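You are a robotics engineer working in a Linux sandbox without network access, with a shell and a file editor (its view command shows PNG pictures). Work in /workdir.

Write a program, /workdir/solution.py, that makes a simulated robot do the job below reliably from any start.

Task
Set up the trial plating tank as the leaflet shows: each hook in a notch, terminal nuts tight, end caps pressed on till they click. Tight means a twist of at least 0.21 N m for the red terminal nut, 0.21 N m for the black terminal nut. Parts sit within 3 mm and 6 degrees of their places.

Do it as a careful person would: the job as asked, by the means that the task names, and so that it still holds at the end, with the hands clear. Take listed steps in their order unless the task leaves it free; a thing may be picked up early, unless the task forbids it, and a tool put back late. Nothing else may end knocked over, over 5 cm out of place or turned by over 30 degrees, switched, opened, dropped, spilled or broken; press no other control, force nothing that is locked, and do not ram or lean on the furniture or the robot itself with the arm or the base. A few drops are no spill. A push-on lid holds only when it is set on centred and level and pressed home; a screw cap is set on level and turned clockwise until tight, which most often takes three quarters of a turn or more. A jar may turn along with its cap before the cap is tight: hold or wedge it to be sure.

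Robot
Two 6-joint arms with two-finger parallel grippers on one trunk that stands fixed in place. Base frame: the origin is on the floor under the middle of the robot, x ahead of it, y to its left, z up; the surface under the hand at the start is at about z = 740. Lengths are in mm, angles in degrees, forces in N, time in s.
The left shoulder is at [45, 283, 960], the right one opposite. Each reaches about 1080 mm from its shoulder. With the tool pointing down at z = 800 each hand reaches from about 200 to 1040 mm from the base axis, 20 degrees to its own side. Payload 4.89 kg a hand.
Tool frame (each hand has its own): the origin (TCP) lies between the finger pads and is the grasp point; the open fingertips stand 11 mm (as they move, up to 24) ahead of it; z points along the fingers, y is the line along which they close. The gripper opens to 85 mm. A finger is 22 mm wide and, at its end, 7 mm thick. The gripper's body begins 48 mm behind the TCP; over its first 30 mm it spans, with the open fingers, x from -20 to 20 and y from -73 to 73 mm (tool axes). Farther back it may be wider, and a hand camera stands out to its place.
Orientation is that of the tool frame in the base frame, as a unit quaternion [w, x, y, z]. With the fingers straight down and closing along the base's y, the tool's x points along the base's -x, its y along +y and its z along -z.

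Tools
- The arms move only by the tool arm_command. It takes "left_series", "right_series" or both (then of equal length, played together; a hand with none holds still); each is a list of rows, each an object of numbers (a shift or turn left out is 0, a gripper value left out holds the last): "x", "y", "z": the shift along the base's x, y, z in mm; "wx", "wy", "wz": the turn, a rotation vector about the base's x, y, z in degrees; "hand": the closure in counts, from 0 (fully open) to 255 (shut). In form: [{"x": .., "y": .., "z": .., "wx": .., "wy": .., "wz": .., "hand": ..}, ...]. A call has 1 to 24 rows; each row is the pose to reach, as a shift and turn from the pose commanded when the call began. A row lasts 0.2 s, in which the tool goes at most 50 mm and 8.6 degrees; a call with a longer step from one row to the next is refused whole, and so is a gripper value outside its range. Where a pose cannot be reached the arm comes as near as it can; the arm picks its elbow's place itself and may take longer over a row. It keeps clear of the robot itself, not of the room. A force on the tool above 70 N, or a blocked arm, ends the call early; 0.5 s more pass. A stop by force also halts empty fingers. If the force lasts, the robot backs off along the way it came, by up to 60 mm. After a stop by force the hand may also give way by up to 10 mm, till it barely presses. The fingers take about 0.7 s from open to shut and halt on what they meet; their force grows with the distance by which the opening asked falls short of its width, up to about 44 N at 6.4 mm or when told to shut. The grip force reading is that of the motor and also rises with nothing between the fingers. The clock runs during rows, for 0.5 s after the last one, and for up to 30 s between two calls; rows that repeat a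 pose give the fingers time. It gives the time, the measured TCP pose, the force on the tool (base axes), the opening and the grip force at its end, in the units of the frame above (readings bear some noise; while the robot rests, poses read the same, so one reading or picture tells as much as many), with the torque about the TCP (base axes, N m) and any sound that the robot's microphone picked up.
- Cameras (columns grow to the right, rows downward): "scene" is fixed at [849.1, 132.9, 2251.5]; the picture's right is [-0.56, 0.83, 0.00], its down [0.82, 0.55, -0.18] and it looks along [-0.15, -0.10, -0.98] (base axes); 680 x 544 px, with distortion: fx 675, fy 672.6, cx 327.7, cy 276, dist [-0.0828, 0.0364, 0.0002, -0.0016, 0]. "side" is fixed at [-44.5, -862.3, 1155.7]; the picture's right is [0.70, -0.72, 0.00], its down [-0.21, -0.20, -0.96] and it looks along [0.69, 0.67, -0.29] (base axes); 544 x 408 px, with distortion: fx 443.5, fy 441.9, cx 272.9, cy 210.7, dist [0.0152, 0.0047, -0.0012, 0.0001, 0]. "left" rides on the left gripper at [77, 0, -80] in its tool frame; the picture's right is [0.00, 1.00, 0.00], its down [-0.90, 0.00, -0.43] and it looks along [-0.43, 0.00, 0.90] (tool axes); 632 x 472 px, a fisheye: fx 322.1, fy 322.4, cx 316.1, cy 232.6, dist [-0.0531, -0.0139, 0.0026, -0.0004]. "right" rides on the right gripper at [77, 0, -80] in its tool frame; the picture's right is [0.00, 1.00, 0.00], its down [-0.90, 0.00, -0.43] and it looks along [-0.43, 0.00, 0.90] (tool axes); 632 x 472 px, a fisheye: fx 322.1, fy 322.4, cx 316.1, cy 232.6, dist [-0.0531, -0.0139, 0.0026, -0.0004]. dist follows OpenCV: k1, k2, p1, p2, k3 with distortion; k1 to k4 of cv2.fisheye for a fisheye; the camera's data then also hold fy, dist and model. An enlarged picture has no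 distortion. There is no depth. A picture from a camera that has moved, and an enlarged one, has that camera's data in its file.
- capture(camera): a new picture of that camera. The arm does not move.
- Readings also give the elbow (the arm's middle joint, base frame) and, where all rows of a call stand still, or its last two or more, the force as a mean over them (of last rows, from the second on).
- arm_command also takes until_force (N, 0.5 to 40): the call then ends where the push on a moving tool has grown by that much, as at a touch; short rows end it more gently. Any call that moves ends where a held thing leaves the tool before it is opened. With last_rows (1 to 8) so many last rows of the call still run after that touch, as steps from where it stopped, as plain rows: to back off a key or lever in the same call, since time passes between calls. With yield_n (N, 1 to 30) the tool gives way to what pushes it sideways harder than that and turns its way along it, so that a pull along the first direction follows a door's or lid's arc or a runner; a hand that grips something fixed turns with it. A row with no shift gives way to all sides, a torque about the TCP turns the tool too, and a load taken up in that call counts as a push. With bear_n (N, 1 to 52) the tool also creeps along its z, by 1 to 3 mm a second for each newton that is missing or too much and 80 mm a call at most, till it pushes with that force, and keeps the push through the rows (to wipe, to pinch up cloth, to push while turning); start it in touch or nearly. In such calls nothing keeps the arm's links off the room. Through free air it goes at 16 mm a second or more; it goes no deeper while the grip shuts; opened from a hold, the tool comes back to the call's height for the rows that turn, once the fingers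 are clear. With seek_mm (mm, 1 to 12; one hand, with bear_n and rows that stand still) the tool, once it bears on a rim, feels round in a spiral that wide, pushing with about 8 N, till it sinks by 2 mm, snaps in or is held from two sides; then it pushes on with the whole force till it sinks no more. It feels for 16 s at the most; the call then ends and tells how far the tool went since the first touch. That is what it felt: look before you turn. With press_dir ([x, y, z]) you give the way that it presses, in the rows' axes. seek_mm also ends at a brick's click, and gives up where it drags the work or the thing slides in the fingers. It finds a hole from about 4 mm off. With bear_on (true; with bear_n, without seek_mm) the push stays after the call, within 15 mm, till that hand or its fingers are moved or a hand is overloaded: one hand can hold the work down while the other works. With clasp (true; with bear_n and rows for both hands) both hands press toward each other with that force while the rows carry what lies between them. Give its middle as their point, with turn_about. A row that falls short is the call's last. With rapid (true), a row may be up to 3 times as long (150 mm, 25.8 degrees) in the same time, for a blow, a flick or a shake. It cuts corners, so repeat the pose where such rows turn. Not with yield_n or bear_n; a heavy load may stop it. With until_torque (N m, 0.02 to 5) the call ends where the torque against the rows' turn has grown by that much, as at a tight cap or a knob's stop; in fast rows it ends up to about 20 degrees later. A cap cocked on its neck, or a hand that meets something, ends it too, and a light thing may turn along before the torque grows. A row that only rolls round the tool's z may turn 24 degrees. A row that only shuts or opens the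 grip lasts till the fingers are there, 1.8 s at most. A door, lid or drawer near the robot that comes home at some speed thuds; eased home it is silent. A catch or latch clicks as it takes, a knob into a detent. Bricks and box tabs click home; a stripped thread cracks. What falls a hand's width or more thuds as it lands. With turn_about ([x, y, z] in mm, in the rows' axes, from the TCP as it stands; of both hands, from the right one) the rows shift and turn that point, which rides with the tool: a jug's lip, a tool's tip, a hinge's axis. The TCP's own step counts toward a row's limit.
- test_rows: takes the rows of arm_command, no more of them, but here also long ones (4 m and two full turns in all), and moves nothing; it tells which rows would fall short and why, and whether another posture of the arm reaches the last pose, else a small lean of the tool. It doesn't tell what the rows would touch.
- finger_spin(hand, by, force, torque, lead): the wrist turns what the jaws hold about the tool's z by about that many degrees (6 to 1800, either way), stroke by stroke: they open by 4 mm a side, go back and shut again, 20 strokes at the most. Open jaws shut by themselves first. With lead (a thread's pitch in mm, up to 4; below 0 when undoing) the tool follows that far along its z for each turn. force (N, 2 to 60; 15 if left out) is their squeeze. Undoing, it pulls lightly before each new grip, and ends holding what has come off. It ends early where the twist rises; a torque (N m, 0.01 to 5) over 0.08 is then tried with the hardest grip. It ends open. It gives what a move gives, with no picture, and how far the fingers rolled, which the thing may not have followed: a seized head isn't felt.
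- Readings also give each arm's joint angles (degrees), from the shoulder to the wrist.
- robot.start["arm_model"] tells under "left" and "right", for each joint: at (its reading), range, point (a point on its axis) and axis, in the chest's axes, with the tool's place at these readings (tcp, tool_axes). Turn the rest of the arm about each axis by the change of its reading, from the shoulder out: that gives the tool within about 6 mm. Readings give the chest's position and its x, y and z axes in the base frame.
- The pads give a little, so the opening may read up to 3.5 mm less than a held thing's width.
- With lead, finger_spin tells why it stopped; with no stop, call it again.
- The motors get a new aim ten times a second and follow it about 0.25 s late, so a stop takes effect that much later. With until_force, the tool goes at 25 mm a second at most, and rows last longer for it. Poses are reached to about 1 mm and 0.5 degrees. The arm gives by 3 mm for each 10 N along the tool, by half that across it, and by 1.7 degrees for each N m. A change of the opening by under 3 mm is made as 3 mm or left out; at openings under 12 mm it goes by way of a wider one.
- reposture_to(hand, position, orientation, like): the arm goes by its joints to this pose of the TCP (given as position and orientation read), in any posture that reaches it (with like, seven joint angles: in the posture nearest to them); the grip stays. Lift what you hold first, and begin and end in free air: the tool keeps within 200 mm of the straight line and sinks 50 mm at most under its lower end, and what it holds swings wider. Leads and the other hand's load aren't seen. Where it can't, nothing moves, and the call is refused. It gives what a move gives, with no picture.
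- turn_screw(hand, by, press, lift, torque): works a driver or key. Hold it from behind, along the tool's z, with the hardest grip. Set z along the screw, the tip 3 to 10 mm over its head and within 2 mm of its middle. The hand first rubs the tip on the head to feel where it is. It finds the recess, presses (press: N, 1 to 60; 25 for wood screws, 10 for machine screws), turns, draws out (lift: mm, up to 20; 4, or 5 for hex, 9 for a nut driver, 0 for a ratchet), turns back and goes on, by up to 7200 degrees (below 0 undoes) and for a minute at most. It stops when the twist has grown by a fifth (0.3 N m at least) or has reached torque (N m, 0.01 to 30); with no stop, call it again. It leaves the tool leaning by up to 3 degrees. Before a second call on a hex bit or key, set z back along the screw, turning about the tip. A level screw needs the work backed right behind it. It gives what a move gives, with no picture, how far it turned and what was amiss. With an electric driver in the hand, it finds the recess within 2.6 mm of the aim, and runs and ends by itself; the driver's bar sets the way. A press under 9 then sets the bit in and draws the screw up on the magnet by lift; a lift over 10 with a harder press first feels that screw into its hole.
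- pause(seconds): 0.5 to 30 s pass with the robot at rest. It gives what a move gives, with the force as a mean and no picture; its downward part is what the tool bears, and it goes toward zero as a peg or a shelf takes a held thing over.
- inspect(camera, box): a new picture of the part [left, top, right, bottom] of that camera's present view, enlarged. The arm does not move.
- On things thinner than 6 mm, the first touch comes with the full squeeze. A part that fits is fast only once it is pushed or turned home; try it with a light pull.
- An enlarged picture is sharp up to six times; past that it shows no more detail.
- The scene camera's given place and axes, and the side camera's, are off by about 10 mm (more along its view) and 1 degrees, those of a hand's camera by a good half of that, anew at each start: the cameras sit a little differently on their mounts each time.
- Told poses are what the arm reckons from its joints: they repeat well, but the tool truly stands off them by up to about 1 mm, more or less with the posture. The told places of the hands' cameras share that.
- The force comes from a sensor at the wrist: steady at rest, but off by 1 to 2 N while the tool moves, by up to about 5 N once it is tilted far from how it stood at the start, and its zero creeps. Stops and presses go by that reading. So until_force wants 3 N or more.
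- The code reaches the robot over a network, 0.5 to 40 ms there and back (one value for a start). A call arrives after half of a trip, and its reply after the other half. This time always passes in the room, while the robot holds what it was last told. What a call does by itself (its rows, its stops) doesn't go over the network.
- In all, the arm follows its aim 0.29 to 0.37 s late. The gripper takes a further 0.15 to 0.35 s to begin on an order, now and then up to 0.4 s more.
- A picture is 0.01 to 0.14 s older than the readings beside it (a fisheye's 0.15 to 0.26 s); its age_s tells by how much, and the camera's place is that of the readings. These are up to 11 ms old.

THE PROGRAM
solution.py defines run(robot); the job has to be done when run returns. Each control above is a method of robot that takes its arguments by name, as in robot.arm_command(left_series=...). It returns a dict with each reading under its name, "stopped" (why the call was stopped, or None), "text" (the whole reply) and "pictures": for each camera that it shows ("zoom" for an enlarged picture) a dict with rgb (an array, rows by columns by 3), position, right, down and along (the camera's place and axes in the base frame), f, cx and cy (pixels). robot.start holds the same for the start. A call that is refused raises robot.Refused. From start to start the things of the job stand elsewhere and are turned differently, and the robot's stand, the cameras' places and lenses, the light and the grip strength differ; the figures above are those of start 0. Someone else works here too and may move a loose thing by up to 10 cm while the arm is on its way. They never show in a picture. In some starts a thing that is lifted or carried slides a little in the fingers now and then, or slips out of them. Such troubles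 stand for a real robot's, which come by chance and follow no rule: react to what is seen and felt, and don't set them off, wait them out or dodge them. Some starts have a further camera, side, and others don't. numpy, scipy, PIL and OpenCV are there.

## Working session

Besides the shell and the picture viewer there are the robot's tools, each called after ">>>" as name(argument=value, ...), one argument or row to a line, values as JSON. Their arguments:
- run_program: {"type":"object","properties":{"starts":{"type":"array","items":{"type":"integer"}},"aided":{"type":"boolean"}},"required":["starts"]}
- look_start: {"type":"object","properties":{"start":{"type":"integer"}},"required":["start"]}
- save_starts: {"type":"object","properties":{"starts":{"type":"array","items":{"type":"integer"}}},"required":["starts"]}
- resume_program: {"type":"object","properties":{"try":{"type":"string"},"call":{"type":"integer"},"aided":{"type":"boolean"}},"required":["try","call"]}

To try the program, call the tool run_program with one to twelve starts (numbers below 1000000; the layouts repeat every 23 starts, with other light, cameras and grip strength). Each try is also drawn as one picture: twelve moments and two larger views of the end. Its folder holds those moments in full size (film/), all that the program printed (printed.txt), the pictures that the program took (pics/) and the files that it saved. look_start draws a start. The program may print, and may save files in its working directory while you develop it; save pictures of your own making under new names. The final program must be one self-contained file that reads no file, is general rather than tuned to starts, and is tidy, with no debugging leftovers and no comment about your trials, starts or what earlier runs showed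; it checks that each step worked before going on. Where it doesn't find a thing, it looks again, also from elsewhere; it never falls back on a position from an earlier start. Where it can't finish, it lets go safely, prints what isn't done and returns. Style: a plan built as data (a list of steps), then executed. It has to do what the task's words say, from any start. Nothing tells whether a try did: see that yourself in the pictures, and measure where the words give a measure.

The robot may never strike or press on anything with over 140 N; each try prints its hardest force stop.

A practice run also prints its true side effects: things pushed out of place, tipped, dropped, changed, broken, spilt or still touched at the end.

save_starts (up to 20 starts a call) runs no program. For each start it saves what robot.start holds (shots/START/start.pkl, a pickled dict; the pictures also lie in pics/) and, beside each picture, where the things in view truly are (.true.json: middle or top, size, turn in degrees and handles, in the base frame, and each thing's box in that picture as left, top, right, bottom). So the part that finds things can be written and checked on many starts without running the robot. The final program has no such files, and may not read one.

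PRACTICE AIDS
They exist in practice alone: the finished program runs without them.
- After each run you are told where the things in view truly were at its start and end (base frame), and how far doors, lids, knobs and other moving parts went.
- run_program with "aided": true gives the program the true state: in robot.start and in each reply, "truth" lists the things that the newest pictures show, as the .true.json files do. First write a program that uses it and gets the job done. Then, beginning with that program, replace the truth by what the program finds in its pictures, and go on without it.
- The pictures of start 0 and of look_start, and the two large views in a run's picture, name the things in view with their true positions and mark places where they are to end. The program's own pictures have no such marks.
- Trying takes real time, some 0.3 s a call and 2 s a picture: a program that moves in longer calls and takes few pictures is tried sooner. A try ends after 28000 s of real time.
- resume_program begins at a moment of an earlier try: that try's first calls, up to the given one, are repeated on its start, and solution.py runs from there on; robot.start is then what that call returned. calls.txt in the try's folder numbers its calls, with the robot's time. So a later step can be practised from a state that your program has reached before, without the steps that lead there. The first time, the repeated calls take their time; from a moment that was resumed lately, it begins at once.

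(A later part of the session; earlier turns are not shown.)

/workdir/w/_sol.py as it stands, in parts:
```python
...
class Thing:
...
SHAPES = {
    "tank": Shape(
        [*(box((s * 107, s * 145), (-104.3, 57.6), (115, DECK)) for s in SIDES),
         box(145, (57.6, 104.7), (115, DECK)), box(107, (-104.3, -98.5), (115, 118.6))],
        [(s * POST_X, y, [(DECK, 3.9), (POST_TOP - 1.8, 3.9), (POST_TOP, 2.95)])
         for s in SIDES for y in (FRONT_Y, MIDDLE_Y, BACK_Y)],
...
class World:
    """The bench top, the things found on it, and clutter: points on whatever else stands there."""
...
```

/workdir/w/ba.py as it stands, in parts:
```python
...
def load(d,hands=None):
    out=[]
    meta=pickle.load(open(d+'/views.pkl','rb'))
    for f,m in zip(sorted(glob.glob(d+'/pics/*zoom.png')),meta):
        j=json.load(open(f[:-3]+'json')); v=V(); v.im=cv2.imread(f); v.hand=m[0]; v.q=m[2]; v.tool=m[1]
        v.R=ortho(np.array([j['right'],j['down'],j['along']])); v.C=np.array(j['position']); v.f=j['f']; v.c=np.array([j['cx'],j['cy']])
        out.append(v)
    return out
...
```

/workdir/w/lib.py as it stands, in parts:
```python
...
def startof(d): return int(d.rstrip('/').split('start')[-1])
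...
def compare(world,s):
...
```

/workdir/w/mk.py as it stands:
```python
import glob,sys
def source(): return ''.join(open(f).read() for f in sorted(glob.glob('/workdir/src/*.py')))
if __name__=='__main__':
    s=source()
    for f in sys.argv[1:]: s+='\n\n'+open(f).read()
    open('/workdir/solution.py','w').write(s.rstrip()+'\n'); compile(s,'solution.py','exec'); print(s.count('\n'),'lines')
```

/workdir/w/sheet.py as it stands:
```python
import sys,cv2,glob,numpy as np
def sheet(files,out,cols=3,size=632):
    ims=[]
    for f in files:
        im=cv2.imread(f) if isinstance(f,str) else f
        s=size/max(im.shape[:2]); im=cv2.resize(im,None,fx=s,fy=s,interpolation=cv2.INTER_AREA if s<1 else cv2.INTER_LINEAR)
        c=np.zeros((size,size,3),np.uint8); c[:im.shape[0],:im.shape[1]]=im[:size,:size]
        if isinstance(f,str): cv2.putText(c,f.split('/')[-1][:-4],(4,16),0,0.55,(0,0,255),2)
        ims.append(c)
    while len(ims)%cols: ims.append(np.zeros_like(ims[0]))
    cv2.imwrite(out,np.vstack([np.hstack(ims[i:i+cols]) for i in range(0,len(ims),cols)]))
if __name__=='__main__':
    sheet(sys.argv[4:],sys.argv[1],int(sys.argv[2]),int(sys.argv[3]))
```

>>> run_program(
  starts=[12,13,14,15,16,17,18,19,20,21,22,10],
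)

```text
start 12: the program ran to its end; ended at 294 s after 204 calls; force stops 0; side effects: none; picture: runs/012_start12/film.png
truly, at the start (base frame, mm): trial tank middle [552.0, 12.0, 811.0], turned 169.0 degrees; anode bar middle [740.0, 181.0, 761.0], turned 1.0 degrees; nickel anode middle [794.0, -483.0, 745.0], turned 62.0 degrees; nickel anode middle [787.0, -368.0, 753.0], turned -175.0 degrees; cathode bar middle [715.0, 272.0, 761.0], turned 176.0 degrees; brass test panel middle [692.0, -190.0, 744.0], turned 175.0 degrees; brass test panel middle [832.0, -306.0, 759.0], turned -95.0 degrees; brass test panel middle [559.0, -443.0, 744.0], turned -38.0 degrees; anode bar middle [739.0, 223.0, 761.0], turned 1.0 degrees; nickel anode middle [848.0, -212.0, 750.0], turned -42.0 degrees; nickel anode middle [877.0, -439.0, 745.0], turned 27.0 degrees; immersion heater middle [856.0, 369.0, 820.0], turned -84.0 degrees; stem thermometer middle [899.0, 393.0, 808.0], turned -90.0 degrees; air pipe middle [799.0, 363.0, 817.0], turned -84.0 degrees; red terminal nut middle [855.0, -41.0, 751.0], turned 132.0 degrees; end cap middle [649.0, -265.0, 749.0], turned 145.0 degrees
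truly, at the end (base frame, mm): trial tank middle [552.0, 12.0, 811.0], turned 169.0 degrees; anode bar middle [740.0, 181.0, 761.0], turned 1.0 degrees; nickel anode middle [794.0, -483.0, 745.0], turned 62.0 degrees; nickel anode middle [787.0, -368.0, 753.0], turned -175.0 degrees; cathode bar middle [715.0, 272.0, 761.0], turned 176.0 degrees; brass test panel middle [692.0, -190.0, 744.0], turned 175.0 degrees; brass test panel middle [832.0, -306.0, 759.0], turned -95.0 degrees; brass test panel middle [559.0, -443.0, 744.0], turned -38.0 degrees; anode bar middle [739.0, 223.0, 761.0], turned 1.0 degrees; nickel anode middle [848.0, -212.0, 750.0], turned -42.0 degrees; nickel anode middle [877.0, -439.0, 745.0], turned 27.0 degrees; immersion heater middle [856.0, 369.0, 820.0], turned -84.0 degrees; stem thermometer middle [899.0, 393.0, 808.0], turned -90.0 degrees; air pipe middle [799.0, 363.0, 817.0], turned -84.0 degrees; red terminal nut middle [855.0, -41.0, 751.0], turned 132.0 degrees; end cap middle [649.0, -265.0, 749.0], turned 145.0 degrees
{} 365 47

start 13: the program ran to its end; ended at 455 s after 294 calls; force stops 0; side effects: none; picture: runs/012_start13/film.png
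truly, at the start (base frame, mm): trial tank middle [740.0, -165.0, 811.0], turned -93.0 degrees; anode bar middle [774.0, 38.0, 761.0], turned -8.0 degrees; nickel anode middle [875.0, -545.0, 748.0], turned 127.0 degrees; nickel anode middle [569.0, -425.0, 745.0], turned -153.0 degrees; cathode bar middle [785.0, 121.0, 761.0], turned -8.0 degrees; brass test panel middle [663.0, -520.0, 744.0], turned 167.0 degrees; brass test panel middle [507.0, -348.0, 761.0], turned 99.0 degrees; brass test panel middle [862.0, -363.0, 744.0], turned -140.0 degrees; anode bar middle [779.0, 79.0, 761.0], turned -8.0 degrees; nickel anode middle [966.0, -572.0, 745.0], turned 60.0 degrees; nickel anode middle [658.0, -393.0, 745.0], turned -124.0 degrees; immersion heater middle [856.0, 224.0, 820.0], turned -94.0 degrees; stem thermometer middle [709.0, 268.0, 755.0], turned 29.0 degrees; air pipe middle [798.0, 228.0, 817.0], turned -94.0 degrees; red terminal nut middle [589.0, -209.0, 751.0], turned 49.0 degrees; end cap middle [540.0, -343.0, 749.0], turned 111.0 degrees
truly, at the end (base frame, mm): trial tank middle [740.0, -165.0, 811.0], turned -93.0 degrees; anode bar middle [774.0, 38.0, 761.0], turned -8.0 degrees; nickel anode middle [875.0, -545.0, 748.0], turned 127.0 degrees; nickel anode middle [569.0, -425.0, 745.0], turned -153.0 degrees; cathode bar middle [785.0, 121.0, 761.0], turned -8.0 degrees; brass test panel middle [663.0, -520.0, 744.0], turned 167.0 degrees; brass test panel middle [507.0, -348.0, 761.0], turned 99.0 degrees; brass test panel middle [862.0, -363.0, 744.0], turned -140.0 degrees; anode bar middle [779.0, 79.0, 761.0], turned -8.0 degrees; nickel anode middle [966.0, -572.0, 745.0], turned 60.0 degrees; nickel anode middle [658.0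, -393.0, 745.0], turned -124.0 degrees; immersion heater middle [856.0, 224.0, 820.0], turned -94.0 degrees; stem thermometer middle [709.0, 268.0, 755.0], turned 29.0 degrees; air pipe middle [798.0, 228.0, 817.0], turned -94.0 degrees; red terminal nut middle [589.0, -209.0, 751.0], turned 49.0 degrees; end cap middle [540.0, -343.0, 749.0], turned 111.0 degrees
{} 463 71

start 14: the program ran to its end; ended at 277 s after 199 calls; force stops 0; side effects: none; picture: runs/012_start14/film.png
truly, at the start (base frame, mm): trial tank middle [699.0, -19.0, 811.0], turned -84.0 degrees; anode bar middle [707.0, 179.0, 761.0], turned 1.0 degrees; nickel anode middle [680.0, -271.0, 748.0], turned -37.0 degrees; nickel anode middle [529.0, -174.0, 745.0], turned 103.0 degrees; cathode bar middle [648.0, 428.0, 747.0], turned 178.0 degrees; brass test panel middle [898.0, -275.0, 744.0], turned 81.0 degrees; brass test panel middle [808.0, -455.0, 744.0], turned -21.0 degrees; brass test panel middle [600.0, -450.0, 744.0], turned -114.0 degrees; anode bar middle [706.0, 221.0, 761.0], turned 1.0 degrees; nickel anode middle [524.0, -383.0, 745.0], turned -32.0 degrees; nickel anode middle [893.0, -369.0, 745.0], turned 80.0 degrees; immersion heater middle [745.0, 335.0, 820.0], turned -93.0 degrees; stem thermometer middle [906.0, 434.0, 796.0], turned 56.0 degrees; air pipe middle [687.0, 338.0, 817.0], turned -93.0 degrees; red terminal nut middle [501.0, -109.0, 751.0], turned -50.0 degrees; end cap middle [547.0, -112.0, 749.0], turned 75.0 degrees
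truly, at the end (base frame, mm): trial tank middle [699.0, -19.0, 811.0], turned -84.0 degrees; anode bar middle [707.0, 179.0, 761.0], turned 1.0 degrees; nickel anode middle [680.0, -271.0, 748.0], turned -37.0 degrees; nickel anode middle [529.0, -174.0, 745.0], turned 103.0 degrees; cathode bar middle [648.0, 428.0, 747.0], turned 178.0 degrees; brass test panel middle [898.0, -275.0, 744.0], turned 81.0 degrees; brass test panel middle [808.0, -455.0, 744.0], turned -21.0 degrees; brass test panel middle [600.0, -450.0, 744.0], turned -114.0 degrees; anode bar middle [706.0, 221.0, 761.0], turned 1.0 degrees; nickel anode middle [524.0, -383.0, 745.0], turned -32.0 degrees; nickel anode middle [893.0, -369.0, 745.0], turned 80.0 degrees; immersion heater middle [745.0, 335.0, 820.0], turned -93.0 degrees; stem thermometer middle [906.0, 434.0, 796.0], turned 56.0 degrees; air pipe middle [687.0, 338.0, 817.0], turned -93.0 degrees; red terminal nut middle [501.0, -109.0, 751.0], turned -50.0 degrees; end cap middle [547.0, -112.0, 749.0], turned 75.0 degrees
{} 354 45

start 15: the program ran to its end; ended at 283 s after 192 calls; force stops 0; side effects: none; picture: runs/012_start15/film.png
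truly, at the start (base frame, mm): trial tank middle [691.0, 46.0, 811.0], turned 180.0 degrees; anode bar middle [503.0, 159.0, 747.0], turned 91.0 degrees; nickel anode middle [665.0, -373.0, 750.0], turned 154.0 degrees; nickel anode middle [873.0, -355.0, 745.0], turned 58.0 degrees; cathode bar middle [684.0, 458.0, 747.0], turned -180.0 degrees; brass test panel middle [798.0, -278.0, 747.0], turned 109.0 degrees; brass test panel middle [817.0, -137.0, 744.0], turned 176.0 degrees; brass test panel middle [751.0, -211.0, 750.0], turned -98.0 degrees; anode bar middle [691.0, 255.0, 761.0], turned -3.0 degrees; nickel anode middle [496.0, -259.0, 745.0], turned 21.0 degrees; nickel anode middle [842.0, -211.0, 793.0], turned 134.0 degrees; immersion heater middle [767.0, 381.0, 820.0], turned -94.0 degrees; stem thermometer middle [665.0, 306.0, 750.0], turned -135.0 degrees; air pipe middle [709.0, 385.0, 817.0], turned -94.0 degrees; red terminal nut middle [563.0, -116.0, 751.0], turned -39.0 degrees; end cap middle [625.0, -177.0, 749.0], turned 91.0 degrees
truly, at the end (base frame, mm): trial tank middle [691.0, 46.0, 811.0], turned 180.0 degrees; anode bar middle [503.0, 159.0, 747.0], turned 91.0 degrees; nickel anode middle [665.0, -373.0, 750.0], turned 154.0 degrees; nickel anode middle [873.0, -355.0, 745.0], turned 58.0 degrees; cathode bar middle [684.0, 458.0, 747.0], turned -180.0 degrees; brass test panel middle [798.0, -278.0, 747.0], turned 109.0 degrees; brass test panel middle [817.0, -137.0, 744.0], turned 176.0 degrees; brass test panel middle [751.0, -211.0, 750.0], turned -98.0 degrees; anode bar middle [691.0, 255.0, 761.0], turned -3.0 degrees; nickel anode middle [496.0, -259.0, 745.0], turned 21.0 degrees; nickel anode middle [842.0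, -211.0, 793.0], turned 134.0 degrees; immersion heater middle [767.0, 381.0, 820.0], turned -94.0 degrees; stem thermometer middle [665.0, 306.0, 750.0], turned -135.0 degrees; air pipe middle [709.0, 385.0, 817.0], turned -94.0 degrees; red terminal nut middle [563.0, -116.0, 751.0], turned -39.0 degrees; end cap middle [625.0, -177.0, 749.0], turned 91.0 degrees
{} 347 43

start 16: the program ran to its end; ended at 321 s after 217 calls; force stops 0; side effects: none; picture: runs/012_start16/film.png
truly, at the start (base frame, mm): trial tank middle [692.0, -27.0, 811.0], turned -88.0 degrees; anode bar middle [504.0, 16.0, 747.0], turned 78.0 degrees; nickel anode middle [826.0, -219.0, 745.0], turned 157.0 degrees; nickel anode middle [682.0, -457.0, 745.0], turned -145.0 degrees; cathode bar middle [589.0, 313.0, 747.0], turned 1.0 degrees; brass test panel middle [852.0, -287.0, 744.0], turned 116.0 degrees; brass test panel middle [720.0, -334.0, 806.0], turned -62.0 degrees; brass test panel middle [440.0, -347.0, 744.0], turned -72.0 degrees; anode bar middle [513.0, 195.0, 756.0], turned -180.0 degrees; nickel anode middle [639.0, -318.0, 745.0], turned 2.0 degrees; nickel anode middle [875.0, -424.0, 745.0], turned 88.0 degrees; immersion heater middle [763.0, 404.0, 820.0], turned -76.0 degrees; stem thermometer middle [584.0, 475.0, 796.0], turned -76.0 degrees; air pipe middle [707.0, 389.0, 817.0], turned -76.0 degrees; red terminal nut middle [422.0, -116.0, 751.0], turned -100.0 degrees; end cap middle [459.0, -206.0, 749.0], turned -82.0 degrees
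truly, at the end (base frame, mm): trial tank middle [692.0, -27.0, 811.0], turned -88.0 degrees; anode bar middle [504.0, 16.0, 747.0], turned 78.0 degrees; nickel anode middle [826.0, -219.0, 745.0], turned 157.0 degrees; nickel anode middle [682.0, -457.0, 745.0], turned -145.0 degrees; cathode bar middle [589.0, 313.0, 747.0], turned 1.0 degrees; brass test panel middle [852.0, -287.0, 744.0], turned 116.0 degrees; brass test panel middle [720.0, -334.0, 806.0], turned -62.0 degrees; brass test panel middle [440.0, -347.0, 744.0], turned -72.0 degrees; anode bar middle [513.0, 195.0, 756.0], turned -180.0 degrees; nickel anode middle [639.0, -318.0, 745.0], turned 2.0 degrees; nickel anode middle [875.0, -424.0, 745.0], turned 88.0 degrees; immersion heater middle [763.0, 404.0, 820.0], turned -76.0 degrees; stem thermometer middle [584.0, 475.0, 796.0], turned -76.0 degrees; air pipe middle [707.0, 389.0, 817.0], turned -76.0 degrees; red terminal nut middle [422.0, -116.0, 751.0], turned -100.0 degrees; end cap middle [459.0, -206.0, 749.0], turned -82.0 degrees
{} 403 59

start 17: the program ran to its end; ended at 244 s after 173 calls; force stops 0; side effects: none; picture: runs/012_start17/film.png
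truly, at the start (base frame, mm): trial tank middle [625.0, 30.0, 811.0], turned -90.0 degrees; anode bar middle [601.0, 222.0, 761.0], turned -1.0 degrees; nickel anode middle [420.0, -239.0, 745.0], turned -90.0 degrees; nickel anode middle [494.0, -59.0, 795.0], turned 114.0 degrees; cathode bar middle [603.0, 305.0, 761.0], turned -2.0 degrees; brass test panel middle [791.0, -181.0, 796.0], turned 98.0 degrees; brass test panel middle [752.0, 39.0, 794.0], turned -89.0 degrees; brass test panel middle [575.0, -221.0, 750.0], turned 97.0 degrees; anode bar middle [602.0, 264.0, 761.0], turned -1.0 degrees; nickel anode middle [770.0, -102.0, 745.0], turned 25.0 degrees; nickel anode middle [633.0, -348.0, 753.0], turned -40.0 degrees; immersion heater middle [679.0, 430.0, 820.0], turned -101.0 degrees; stem thermometer middle [692.0, 357.0, 750.0], turned 44.0 degrees; air pipe middle [622.0, 441.0, 817.0], turned -101.0 degrees; red terminal nut middle [382.0, -96.0, 751.0], turned -177.0 degrees; end cap middle [410.0, 76.0, 749.0], turned -35.0 degrees
truly, at the end (base frame, mm): trial tank middle [625.0, 30.0, 811.0], turned -90.0 degrees; anode bar middle [601.0, 222.0, 761.0], turned -1.0 degrees; nickel anode middle [420.0, -239.0, 745.0], turned -90.0 degrees; nickel anode middle [494.0, -59.0, 795.0], turned 114.0 degrees; cathode bar middle [603.0, 305.0, 761.0], turned -2.0 degrees; brass test panel middle [791.0, -181.0, 796.0], turned 98.0 degrees; brass test panel middle [752.0, 39.0, 794.0], turned -89.0 degrees; brass test panel middle [575.0, -221.0, 750.0], turned 97.0 degrees; anode bar middle [602.0, 264.0, 761.0], turned -1.0 degrees; nickel anode middle [770.0, -102.0, 745.0], turned 25.0 degrees; nickel anode middle [633.0, -348.0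, 753.0], turned -40.0 degrees; immersion heater middle [679.0, 430.0, 820.0], turned -101.0 degrees; stem thermometer middle [692.0, 357.0, 750.0], turned 44.0 degrees; air pipe middle [622.0, 441.0, 817.0], turned -101.0 degrees; red terminal nut middle [382.0, -96.0, 751.0], turned -177.0 degrees; end cap middle [410.0, 76.0, 749.0], turned -35.0 degrees
{} 353 50

start 18: the program ran to its end; ended at 286 s after 208 calls; force stops 0; side effects: none; picture: runs/012_start18/film.png
truly, at the start (base frame, mm): trial tank middle [670.0, -86.0, 811.0], turned -89.0 degrees; anode bar middle [663.0, 118.0, 761.0], turned 9.0 degrees; nickel anode middle [630.0, -436.0, 748.0], turned -106.0 degrees; nickel anode middle [764.0, -549.0, 745.0], turned 84.0 degrees; cathode bar middle [651.0, 202.0, 761.0], turned 9.0 degrees; brass test panel middle [449.0, -198.0, 744.0], turned -177.0 degrees; brass test panel middle [624.0, -353.0, 747.0], turned -138.0 degrees; brass test panel middle [732.0, -375.0, 750.0], turned -97.0 degrees; anode bar middle [657.0, 160.0, 761.0], turned 9.0 degrees; nickel anode middle [771.0, -281.0, 745.0], turned -144.0 degrees; nickel anode middle [551.0, -413.0, 759.0], turned -180.0 degrees; immersion heater middle [705.0, 305.0, 820.0], turned -89.0 degrees; stem thermometer middle [678.0, 406.0, 750.0], turned 123.0 degrees; air pipe middle [647.0, 304.0, 817.0], turned -89.0 degrees; red terminal nut middle [522.0, -119.0, 751.0], turned -56.0 degrees; end cap middle [503.0, -250.0, 749.0], turned 91.0 degrees
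truly, at the end (base frame, mm): trial tank middle [670.0, -86.0, 811.0], turned -89.0 degrees; anode bar middle [663.0, 118.0, 761.0], turned 9.0 degrees; nickel anode middle [630.0, -436.0, 748.0], turned -106.0 degrees; nickel anode middle [764.0, -549.0, 745.0], turned 84.0 degrees; cathode bar middle [651.0, 202.0, 761.0], turned 9.0 degrees; brass test panel middle [449.0, -198.0, 744.0], turned -177.0 degrees; brass test panel middle [624.0, -353.0, 747.0], turned -138.0 degrees; brass test panel middle [732.0, -375.0, 750.0], turned -97.0 degrees; anode bar middle [657.0, 160.0, 761.0], turned 9.0 degrees; nickel anode middle [771.0, -281.0, 745.0], turned -144.0 degrees; nickel anode middle [551.0, -413.0, 759.0], turned -180.0 degrees; immersion heater middle [705.0, 305.0, 820.0], turned -89.0 degrees; stem thermometer middle [678.0, 406.0, 750.0], turned 123.0 degrees; air pipe middle [647.0, 304.0, 817.0], turned -89.0 degrees; red terminal nut middle [522.0, -119.0, 751.0], turned -56.0 degrees; end cap middle [503.0, -250.0, 749.0], turned 91.0 degrees
{} 391 55

start 19: the program ran to its end; ended at 311 s after 226 calls; force stops 0; side effects: none; picture: runs/012_start19/film.png
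truly, at the start (base frame, mm): trial tank middle [639.0, -92.0, 811.0], turned 170.0 degrees; anode bar middle [787.0, 71.0, 761.0], turned 0.0 degrees; nickel anode middle [851.0, -171.0, 745.0], turned -154.0 degrees; nickel anode middle [880.0, -615.0, 745.0], turned 30.0 degrees; cathode bar middle [775.0, 172.0, 761.0], turned -1.0 degrees; brass test panel middle [511.0, -341.0, 744.0], turned -63.0 degrees; brass test panel middle [666.0, -530.0, 744.0], turned 2.0 degrees; brass test panel middle [559.0, -448.0, 744.0], turned 130.0 degrees; anode bar middle [774.0, 130.0, 761.0], turned -1.0 degrees; nickel anode middle [692.0, -232.0, 745.0], turned 79.0 degrees; nickel anode middle [821.0, -585.0, 763.0], turned -85.0 degrees; immersion heater middle [804.0, 256.0, 820.0], turned -114.0 degrees; stem thermometer middle [573.0, 248.0, 750.0], turned -12.0 degrees; air pipe middle [751.0, 279.0, 817.0], turned -114.0 degrees; red terminal nut middle [680.0, -376.0, 751.0], turned -163.0 degrees; end cap middle [694.0, -327.0, 749.0], turned 140.0 degrees
truly, at the end (base frame, mm): trial tank middle [639.0, -92.0, 811.0], turned 170.0 degrees; anode bar middle [787.0, 71.0, 761.0], turned 0.0 degrees; nickel anode middle [851.0, -171.0, 745.0], turned -154.0 degrees; nickel anode middle [880.0, -615.0, 745.0], turned 30.0 degrees; cathode bar middle [775.0, 172.0, 761.0], turned -1.0 degrees; brass test panel middle [511.0, -341.0, 744.0], turned -63.0 degrees; brass test panel middle [666.0, -530.0, 744.0], turned 2.0 degrees; brass test panel middle [559.0, -448.0, 744.0], turned 130.0 degrees; anode bar middle [774.0, 130.0, 761.0], turned -1.0 degrees; nickel anode middle [692.0, -232.0, 745.0], turned 79.0 degrees; nickel anode middle [821.0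, -585.0, 763.0], turned -85.0 degrees; immersion heater middle [804.0, 256.0, 820.0], turned -114.0 degrees; stem thermometer middle [573.0, 248.0, 750.0], turned -12.0 degrees; air pipe middle [751.0, 279.0, 817.0], turned -114.0 degrees; red terminal nut middle [680.0, -376.0, 751.0], turned -163.0 degrees; end cap middle [694.0, -327.0, 749.0], turned 140.0 degrees
{} 380 50

start 20: the program ran to its end; ended at 344 s after 219 calls; force stops 0; side effects: none; picture: runs/012_start20/film.png
truly, at the start (base frame, mm): trial tank middle [632.0, 19.0, 811.0], turned -89.0 degrees; anode bar middle [458.0, 209.0, 747.0], turned 93.0 degrees; nickel anode middle [803.0, -343.0, 745.0], turned 20.0 degrees; nickel anode middle [751.0, -395.0, 794.0], turned -124.0 degrees; cathode bar middle [648.0, 303.0, 761.0], turned -2.0 degrees; brass test panel middle [580.0, -184.0, 750.0], turned -113.0 degrees; brass test panel middle [470.0, -267.0, 744.0], turned 15.0 degrees; brass test panel middle [689.0, -351.0, 752.0], turned 96.0 degrees; anode bar middle [647.0, 261.0, 761.0], turned -2.0 degrees; nickel anode middle [779.0, -87.0, 745.0], turned -156.0 degrees; nickel anode middle [589.0, -277.0, 750.0], turned 108.0 degrees; immersion heater middle [680.0, 393.0, 820.0], turned -92.0 degrees; stem thermometer middle [686.0, 504.0, 757.0], turned -122.0 degrees; air pipe middle [622.0, 395.0, 817.0], turned -92.0 degrees; red terminal nut middle [464.0, 28.0, 751.0], turned 16.0 degrees; end cap middle [564.0, -183.0, 749.0], turned 93.0 degrees
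truly, at the end (base frame, mm): trial tank middle [632.0, 19.0, 811.0], turned -89.0 degrees; anode bar middle [458.0, 209.0, 747.0], turned 93.0 degrees; nickel anode middle [803.0, -343.0, 745.0], turned 20.0 degrees; nickel anode middle [751.0, -395.0, 794.0], turned -124.0 degrees; cathode bar middle [648.0, 303.0, 761.0], turned -2.0 degrees; brass test panel middle [580.0, -184.0, 750.0], turned -113.0 degrees; brass test panel middle [470.0, -267.0, 744.0], turned 15.0 degrees; brass test panel middle [689.0, -351.0, 752.0], turned 96.0 degrees; anode bar middle [647.0, 261.0, 761.0], turned -2.0 degrees; nickel anode middle [779.0, -87.0, 745.0], turned -156.0 degrees; nickel anode middle [589.0, -277.0, 750.0], turned 108.0 degrees; immersion heater middle [680.0, 393.0, 820.0], turned -92.0 degrees; stem thermometer middle [686.0, 504.0, 757.0], turned -122.0 degrees; air pipe middle [622.0, 395.0, 817.0], turned -92.0 degrees; red terminal nut middle [464.0, 28.0, 751.0], turned 16.0 degrees; end cap middle [564.0, -183.0, 749.0], turned 93.0 degrees
{} 417 60

start 21: the program ran to its end; ended at 627 s after 422 calls; force stops 0; side effects: none; picture: runs/012_start21/film.png
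truly, at the start (base frame, mm): trial tank middle [634.0, 32.0, 811.0], turned -87.0 degrees; anode bar middle [567.0, 239.0, 761.0], turned -6.0 degrees; nickel anode middle [431.0, 0.0, 745.0], turned -129.0 degrees; nickel anode middle [556.0, -320.0, 752.0], turned -66.0 degrees; cathode bar middle [576.0, 323.0, 761.0], turned -6.0 degrees; brass test panel middle [745.0, -300.0, 795.0], turned -108.0 degrees; brass test panel middle [398.0, -283.0, 744.0], turned -35.0 degrees; brass test panel middle [452.0, -365.0, 744.0], turned 32.0 degrees; anode bar middle [572.0, 281.0, 761.0], turned -6.0 degrees; nickel anode middle [799.0, -208.0, 745.0], turned 83.0 degrees; nickel anode middle [656.0, -415.0, 745.0], turned -106.0 degrees; immersion heater middle [667.0, 438.0, 820.0], turned -83.0 degrees; stem thermometer middle [745.0, 571.0, 796.0], turned 108.0 degrees; air pipe middle [610.0, 430.0, 817.0], turned -83.0 degrees; red terminal nut middle [414.0, 114.0, 751.0], turned -93.0 degrees; end cap middle [487.0, -84.0, 749.0], turned -27.0 degrees
truly, at the end (base frame, mm): trial tank middle [634.0, 32.0, 811.0], turned -87.0 degrees; anode bar middle [567.0, 239.0, 761.0], turned -6.0 degrees; nickel anode middle [431.0, 0.0, 745.0], turned -129.0 degrees; nickel anode middle [556.0, -320.0, 752.0], turned -66.0 degrees; cathode bar middle [576.0, 323.0, 761.0], turned -6.0 degrees; brass test panel middle [745.0, -300.0, 795.0], turned -108.0 degrees; brass test panel middle [398.0, -283.0, 744.0], turned -35.0 degrees; brass test panel middle [452.0, -365.0, 744.0], turned 32.0 degrees; anode bar middle [572.0, 281.0, 761.0], turned -6.0 degrees; nickel anode middle [799.0, -208.0, 745.0], turned 83.0 degrees; nickel anode middle [656.0, -415.0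, 745.0], turned -106.0 degrees; immersion heater middle [667.0, 438.0, 820.0], turned -83.0 degrees; stem thermometer middle [745.0, 571.0, 796.0], turned 108.0 degrees; air pipe middle [610.0, 430.0, 817.0], turned -83.0 degrees; red terminal nut middle [414.0, 114.0, 751.0], turned -93.0 degrees; end cap middle [487.0, -84.0, 749.0], turned -27.0 degrees
{'thermometer': 1} 531 85

start 22: the program ran to its end; ended at 520 s after 322 calls; force stops 0; side effects: none; picture: runs/012_start22/film.png
truly, at the start (base frame, mm): trial tank middle [630.0, -91.0, 811.0], turned -90.0 degrees; anode bar middle [590.0, 118.0, 761.0], turned 2.0 degrees; nickel anode middle [440.0, -119.0, 745.0], turned -79.0 degrees; nickel anode middle [772.0, -473.0, 749.0], turned -149.0 degrees; cathode bar middle [664.0, 213.0, 761.0], turned 8.0 degrees; brass test panel middle [557.0, -293.0, 744.0], turned 129.0 degrees; brass test panel middle [503.0, -225.0, 744.0], turned 51.0 degrees; brass test panel middle [844.0, -327.0, 744.0], turned 95.0 degrees; anode bar middle [589.0, 160.0, 761.0], turned 2.0 degrees; nickel anode middle [733.0, -369.0, 748.0], turned 157.0 degrees; nickel anode middle [475.0, -364.0, 745.0], turned 15.0 degrees; immersion heater middle [716.0, 340.0, 820.0], turned -75.0 degrees; stem thermometer middle [561.0, 309.0, 808.0], turned -144.0 degrees; air pipe middle [660.0, 325.0, 817.0], turned -75.0 degrees; red terminal nut middle [784.0, -133.0, 751.0], turned 87.0 degrees; end cap middle [432.0, -65.0, 749.0], turned 76.0 degrees
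truly, at the end (base frame, mm): trial tank middle [630.0, -91.0, 811.0], turned -90.0 degrees; anode bar middle [590.0, 118.0, 761.0], turned 2.0 degrees; nickel anode middle [440.0, -119.0, 745.0], turned -79.0 degrees; nickel anode middle [772.0, -473.0, 749.0], turned -149.0 degrees; cathode bar middle [664.0, 213.0, 761.0], turned 8.0 degrees; brass test panel middle [557.0, -293.0, 744.0], turned 129.0 degrees; brass test panel middle [503.0, -225.0, 744.0], turned 51.0 degrees; brass test panel middle [844.0, -327.0, 744.0], turned 95.0 degrees; anode bar middle [589.0, 160.0, 761.0], turned 2.0 degrees; nickel anode middle [733.0, -369.0, 748.0], turned 157.0 degrees; nickel anode middle [475.0, -364.0, 745.0], turned 15.0 degrees; immersion heater middle [716.0, 340.0, 820.0], turned -75.0 degrees; stem thermometer middle [561.0, 309.0, 808.0], turned -144.0 degrees; air pipe middle [660.0, 325.0, 817.0], turned -75.0 degrees; red terminal nut middle [784.0, -133.0, 751.0], turned 87.0 degrees; end cap middle [432.0, -65.0, 749.0], turned 76.0 degrees
{} 455 58

start 10: the program ran to its end; ended at 224 s after 163 calls; force stops 0; side effects: none; picture: runs/012_start10/film.png
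truly, at the start (base frame, mm): trial tank middle [628.0, -142.0, 811.0], turned 9.0 degrees; anode bar middle [764.0, 35.0, 761.0], turned 0.0 degrees; nickel anode middle [822.0, -599.0, 797.0], turned -180.0 degrees; nickel anode middle [854.0, -391.0, 750.0], turned -106.0 degrees; cathode bar middle [837.0, 124.0, 761.0], turned 6.0 degrees; brass test panel middle [791.0, -294.0, 744.0], turned -103.0 degrees; brass test panel middle [727.0, -415.0, 747.0], turned -64.0 degrees; brass test panel middle [919.0, -480.0, 744.0], turned 117.0 degrees; anode bar middle [764.0, 77.0, 761.0], turned 0.0 degrees; nickel anode middle [590.0, -481.0, 745.0], turned 64.0 degrees; nickel anode middle [754.0, -460.0, 750.0], turned 96.0 degrees; immersion heater middle [879.0, 222.0, 820.0], turned -90.0 degrees; stem thermometer middle [913.0, 302.0, 750.0], turned 160.0 degrees; air pipe middle [821.0, 221.0, 817.0], turned -90.0 degrees; red terminal nut middle [888.0, -118.0, 751.0], turned 2.0 degrees; end cap middle [858.0, -222.0, 749.0], turned 76.0 degrees
truly, at the end (base frame, mm): trial tank middle [628.0, -142.0, 811.0], turned 9.0 degrees; anode bar middle [764.0, 35.0, 761.0], turned 0.0 degrees; nickel anode middle [822.0, -599.0, 797.0], turned -180.0 degrees; nickel anode middle [854.0, -391.0, 750.0], turned -106.0 degrees; cathode bar middle [837.0, 124.0, 761.0], turned 6.0 degrees; brass test panel middle [791.0, -294.0, 744.0], turned -103.0 degrees; brass test panel middle [727.0, -415.0, 747.0], turned -64.0 degrees; brass test panel middle [919.0, -480.0, 744.0], turned 117.0 degrees; anode bar middle [764.0, 77.0, 761.0], turned 0.0 degrees; nickel anode middle [590.0, -481.0, 745.0], turned 64.0 degrees; nickel anode middle [754.0, -460.0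, 750.0], turned 96.0 degrees; immersion heater middle [879.0, 222.0, 820.0], turned -90.0 degrees; stem thermometer middle [913.0, 302.0, 750.0], turned 160.0 degrees; air pipe middle [821.0, 221.0, 817.0], turned -90.0 degrees; red terminal nut middle [888.0, -118.0, 751.0], turned 2.0 degrees; end cap middle [858.0, -222.0, 749.0], turned 76.0 degrees
{} 344 46
```

```bash
cd /workdir; export OMP_NUM_THREADS=1 OPENBLAS_NUM_THREADS=1; sed -n 96,105p /tmp/ps.log; cat > w/u9.py <<'EOF'
from lib import *
for d in sys.argv[1:]:
    S=pickle.load(open(d+'/state.pkl','rb'))
    w=World(); w.things=[Thing(k,SHAPES[k],T,sc) for k,T,sc,_ in S['things']]
    print(d[5:],round(S['top'],1),compare(w,startof(d)),[(t.kind,round(t.score,2)) for t in w.things if 0<t.score<0.55])
EOF
python3 w/u9.py runs/012_start* | sed 's/np.float64//g'; grep -h 'thermo' runs/012_start21/trace.txt | cut -c1-150
```

```text
  PID %CPU   RSS COMMAND
Mem:            3984        2664         718          13         829        1320
  PID %CPU   RSS COMMAND
Mem:            3984        2510         880          13         821        1474
012_start10 739.9 [] [('shelf', 0.54), ('thermometer', 0.54)]
012_start12 740.0 [] [('heater', 0.54), ('red nut', 0.54)]
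012_start13 739.7 [] []
012_start14 740.2 [] [('shelf', 0.54)]
012_start15 738.8 [] [('shelf', 0.54)]
012_start16 739.9 [] [('shelf', 0.52), ('black nut', 0.49)]
012_start17 740.0 [] []
012_start18 740.5 [] [('red nut', 0.53)]
012_start19 739.5 [] [('shelf', 0.53), ('black nut', 0.55)]
012_start20 741.0 [] []
012_start21 739.7 ['thermometer:MISSING [745.0, 571.0, 796.0]'] []
012_start22 739.8 [] [('stand', 0.54), ('red nut', 0.53)]
 375 c258 p83  = find [<thermometer [707, -194, 851] z[-0.01, 1.0, -0.01] s0.50>]
 375 c258 p83  > confirm <thermometer [707, -194, 851] z[-0.01, 1.0, -0.01] s0.50> False
```

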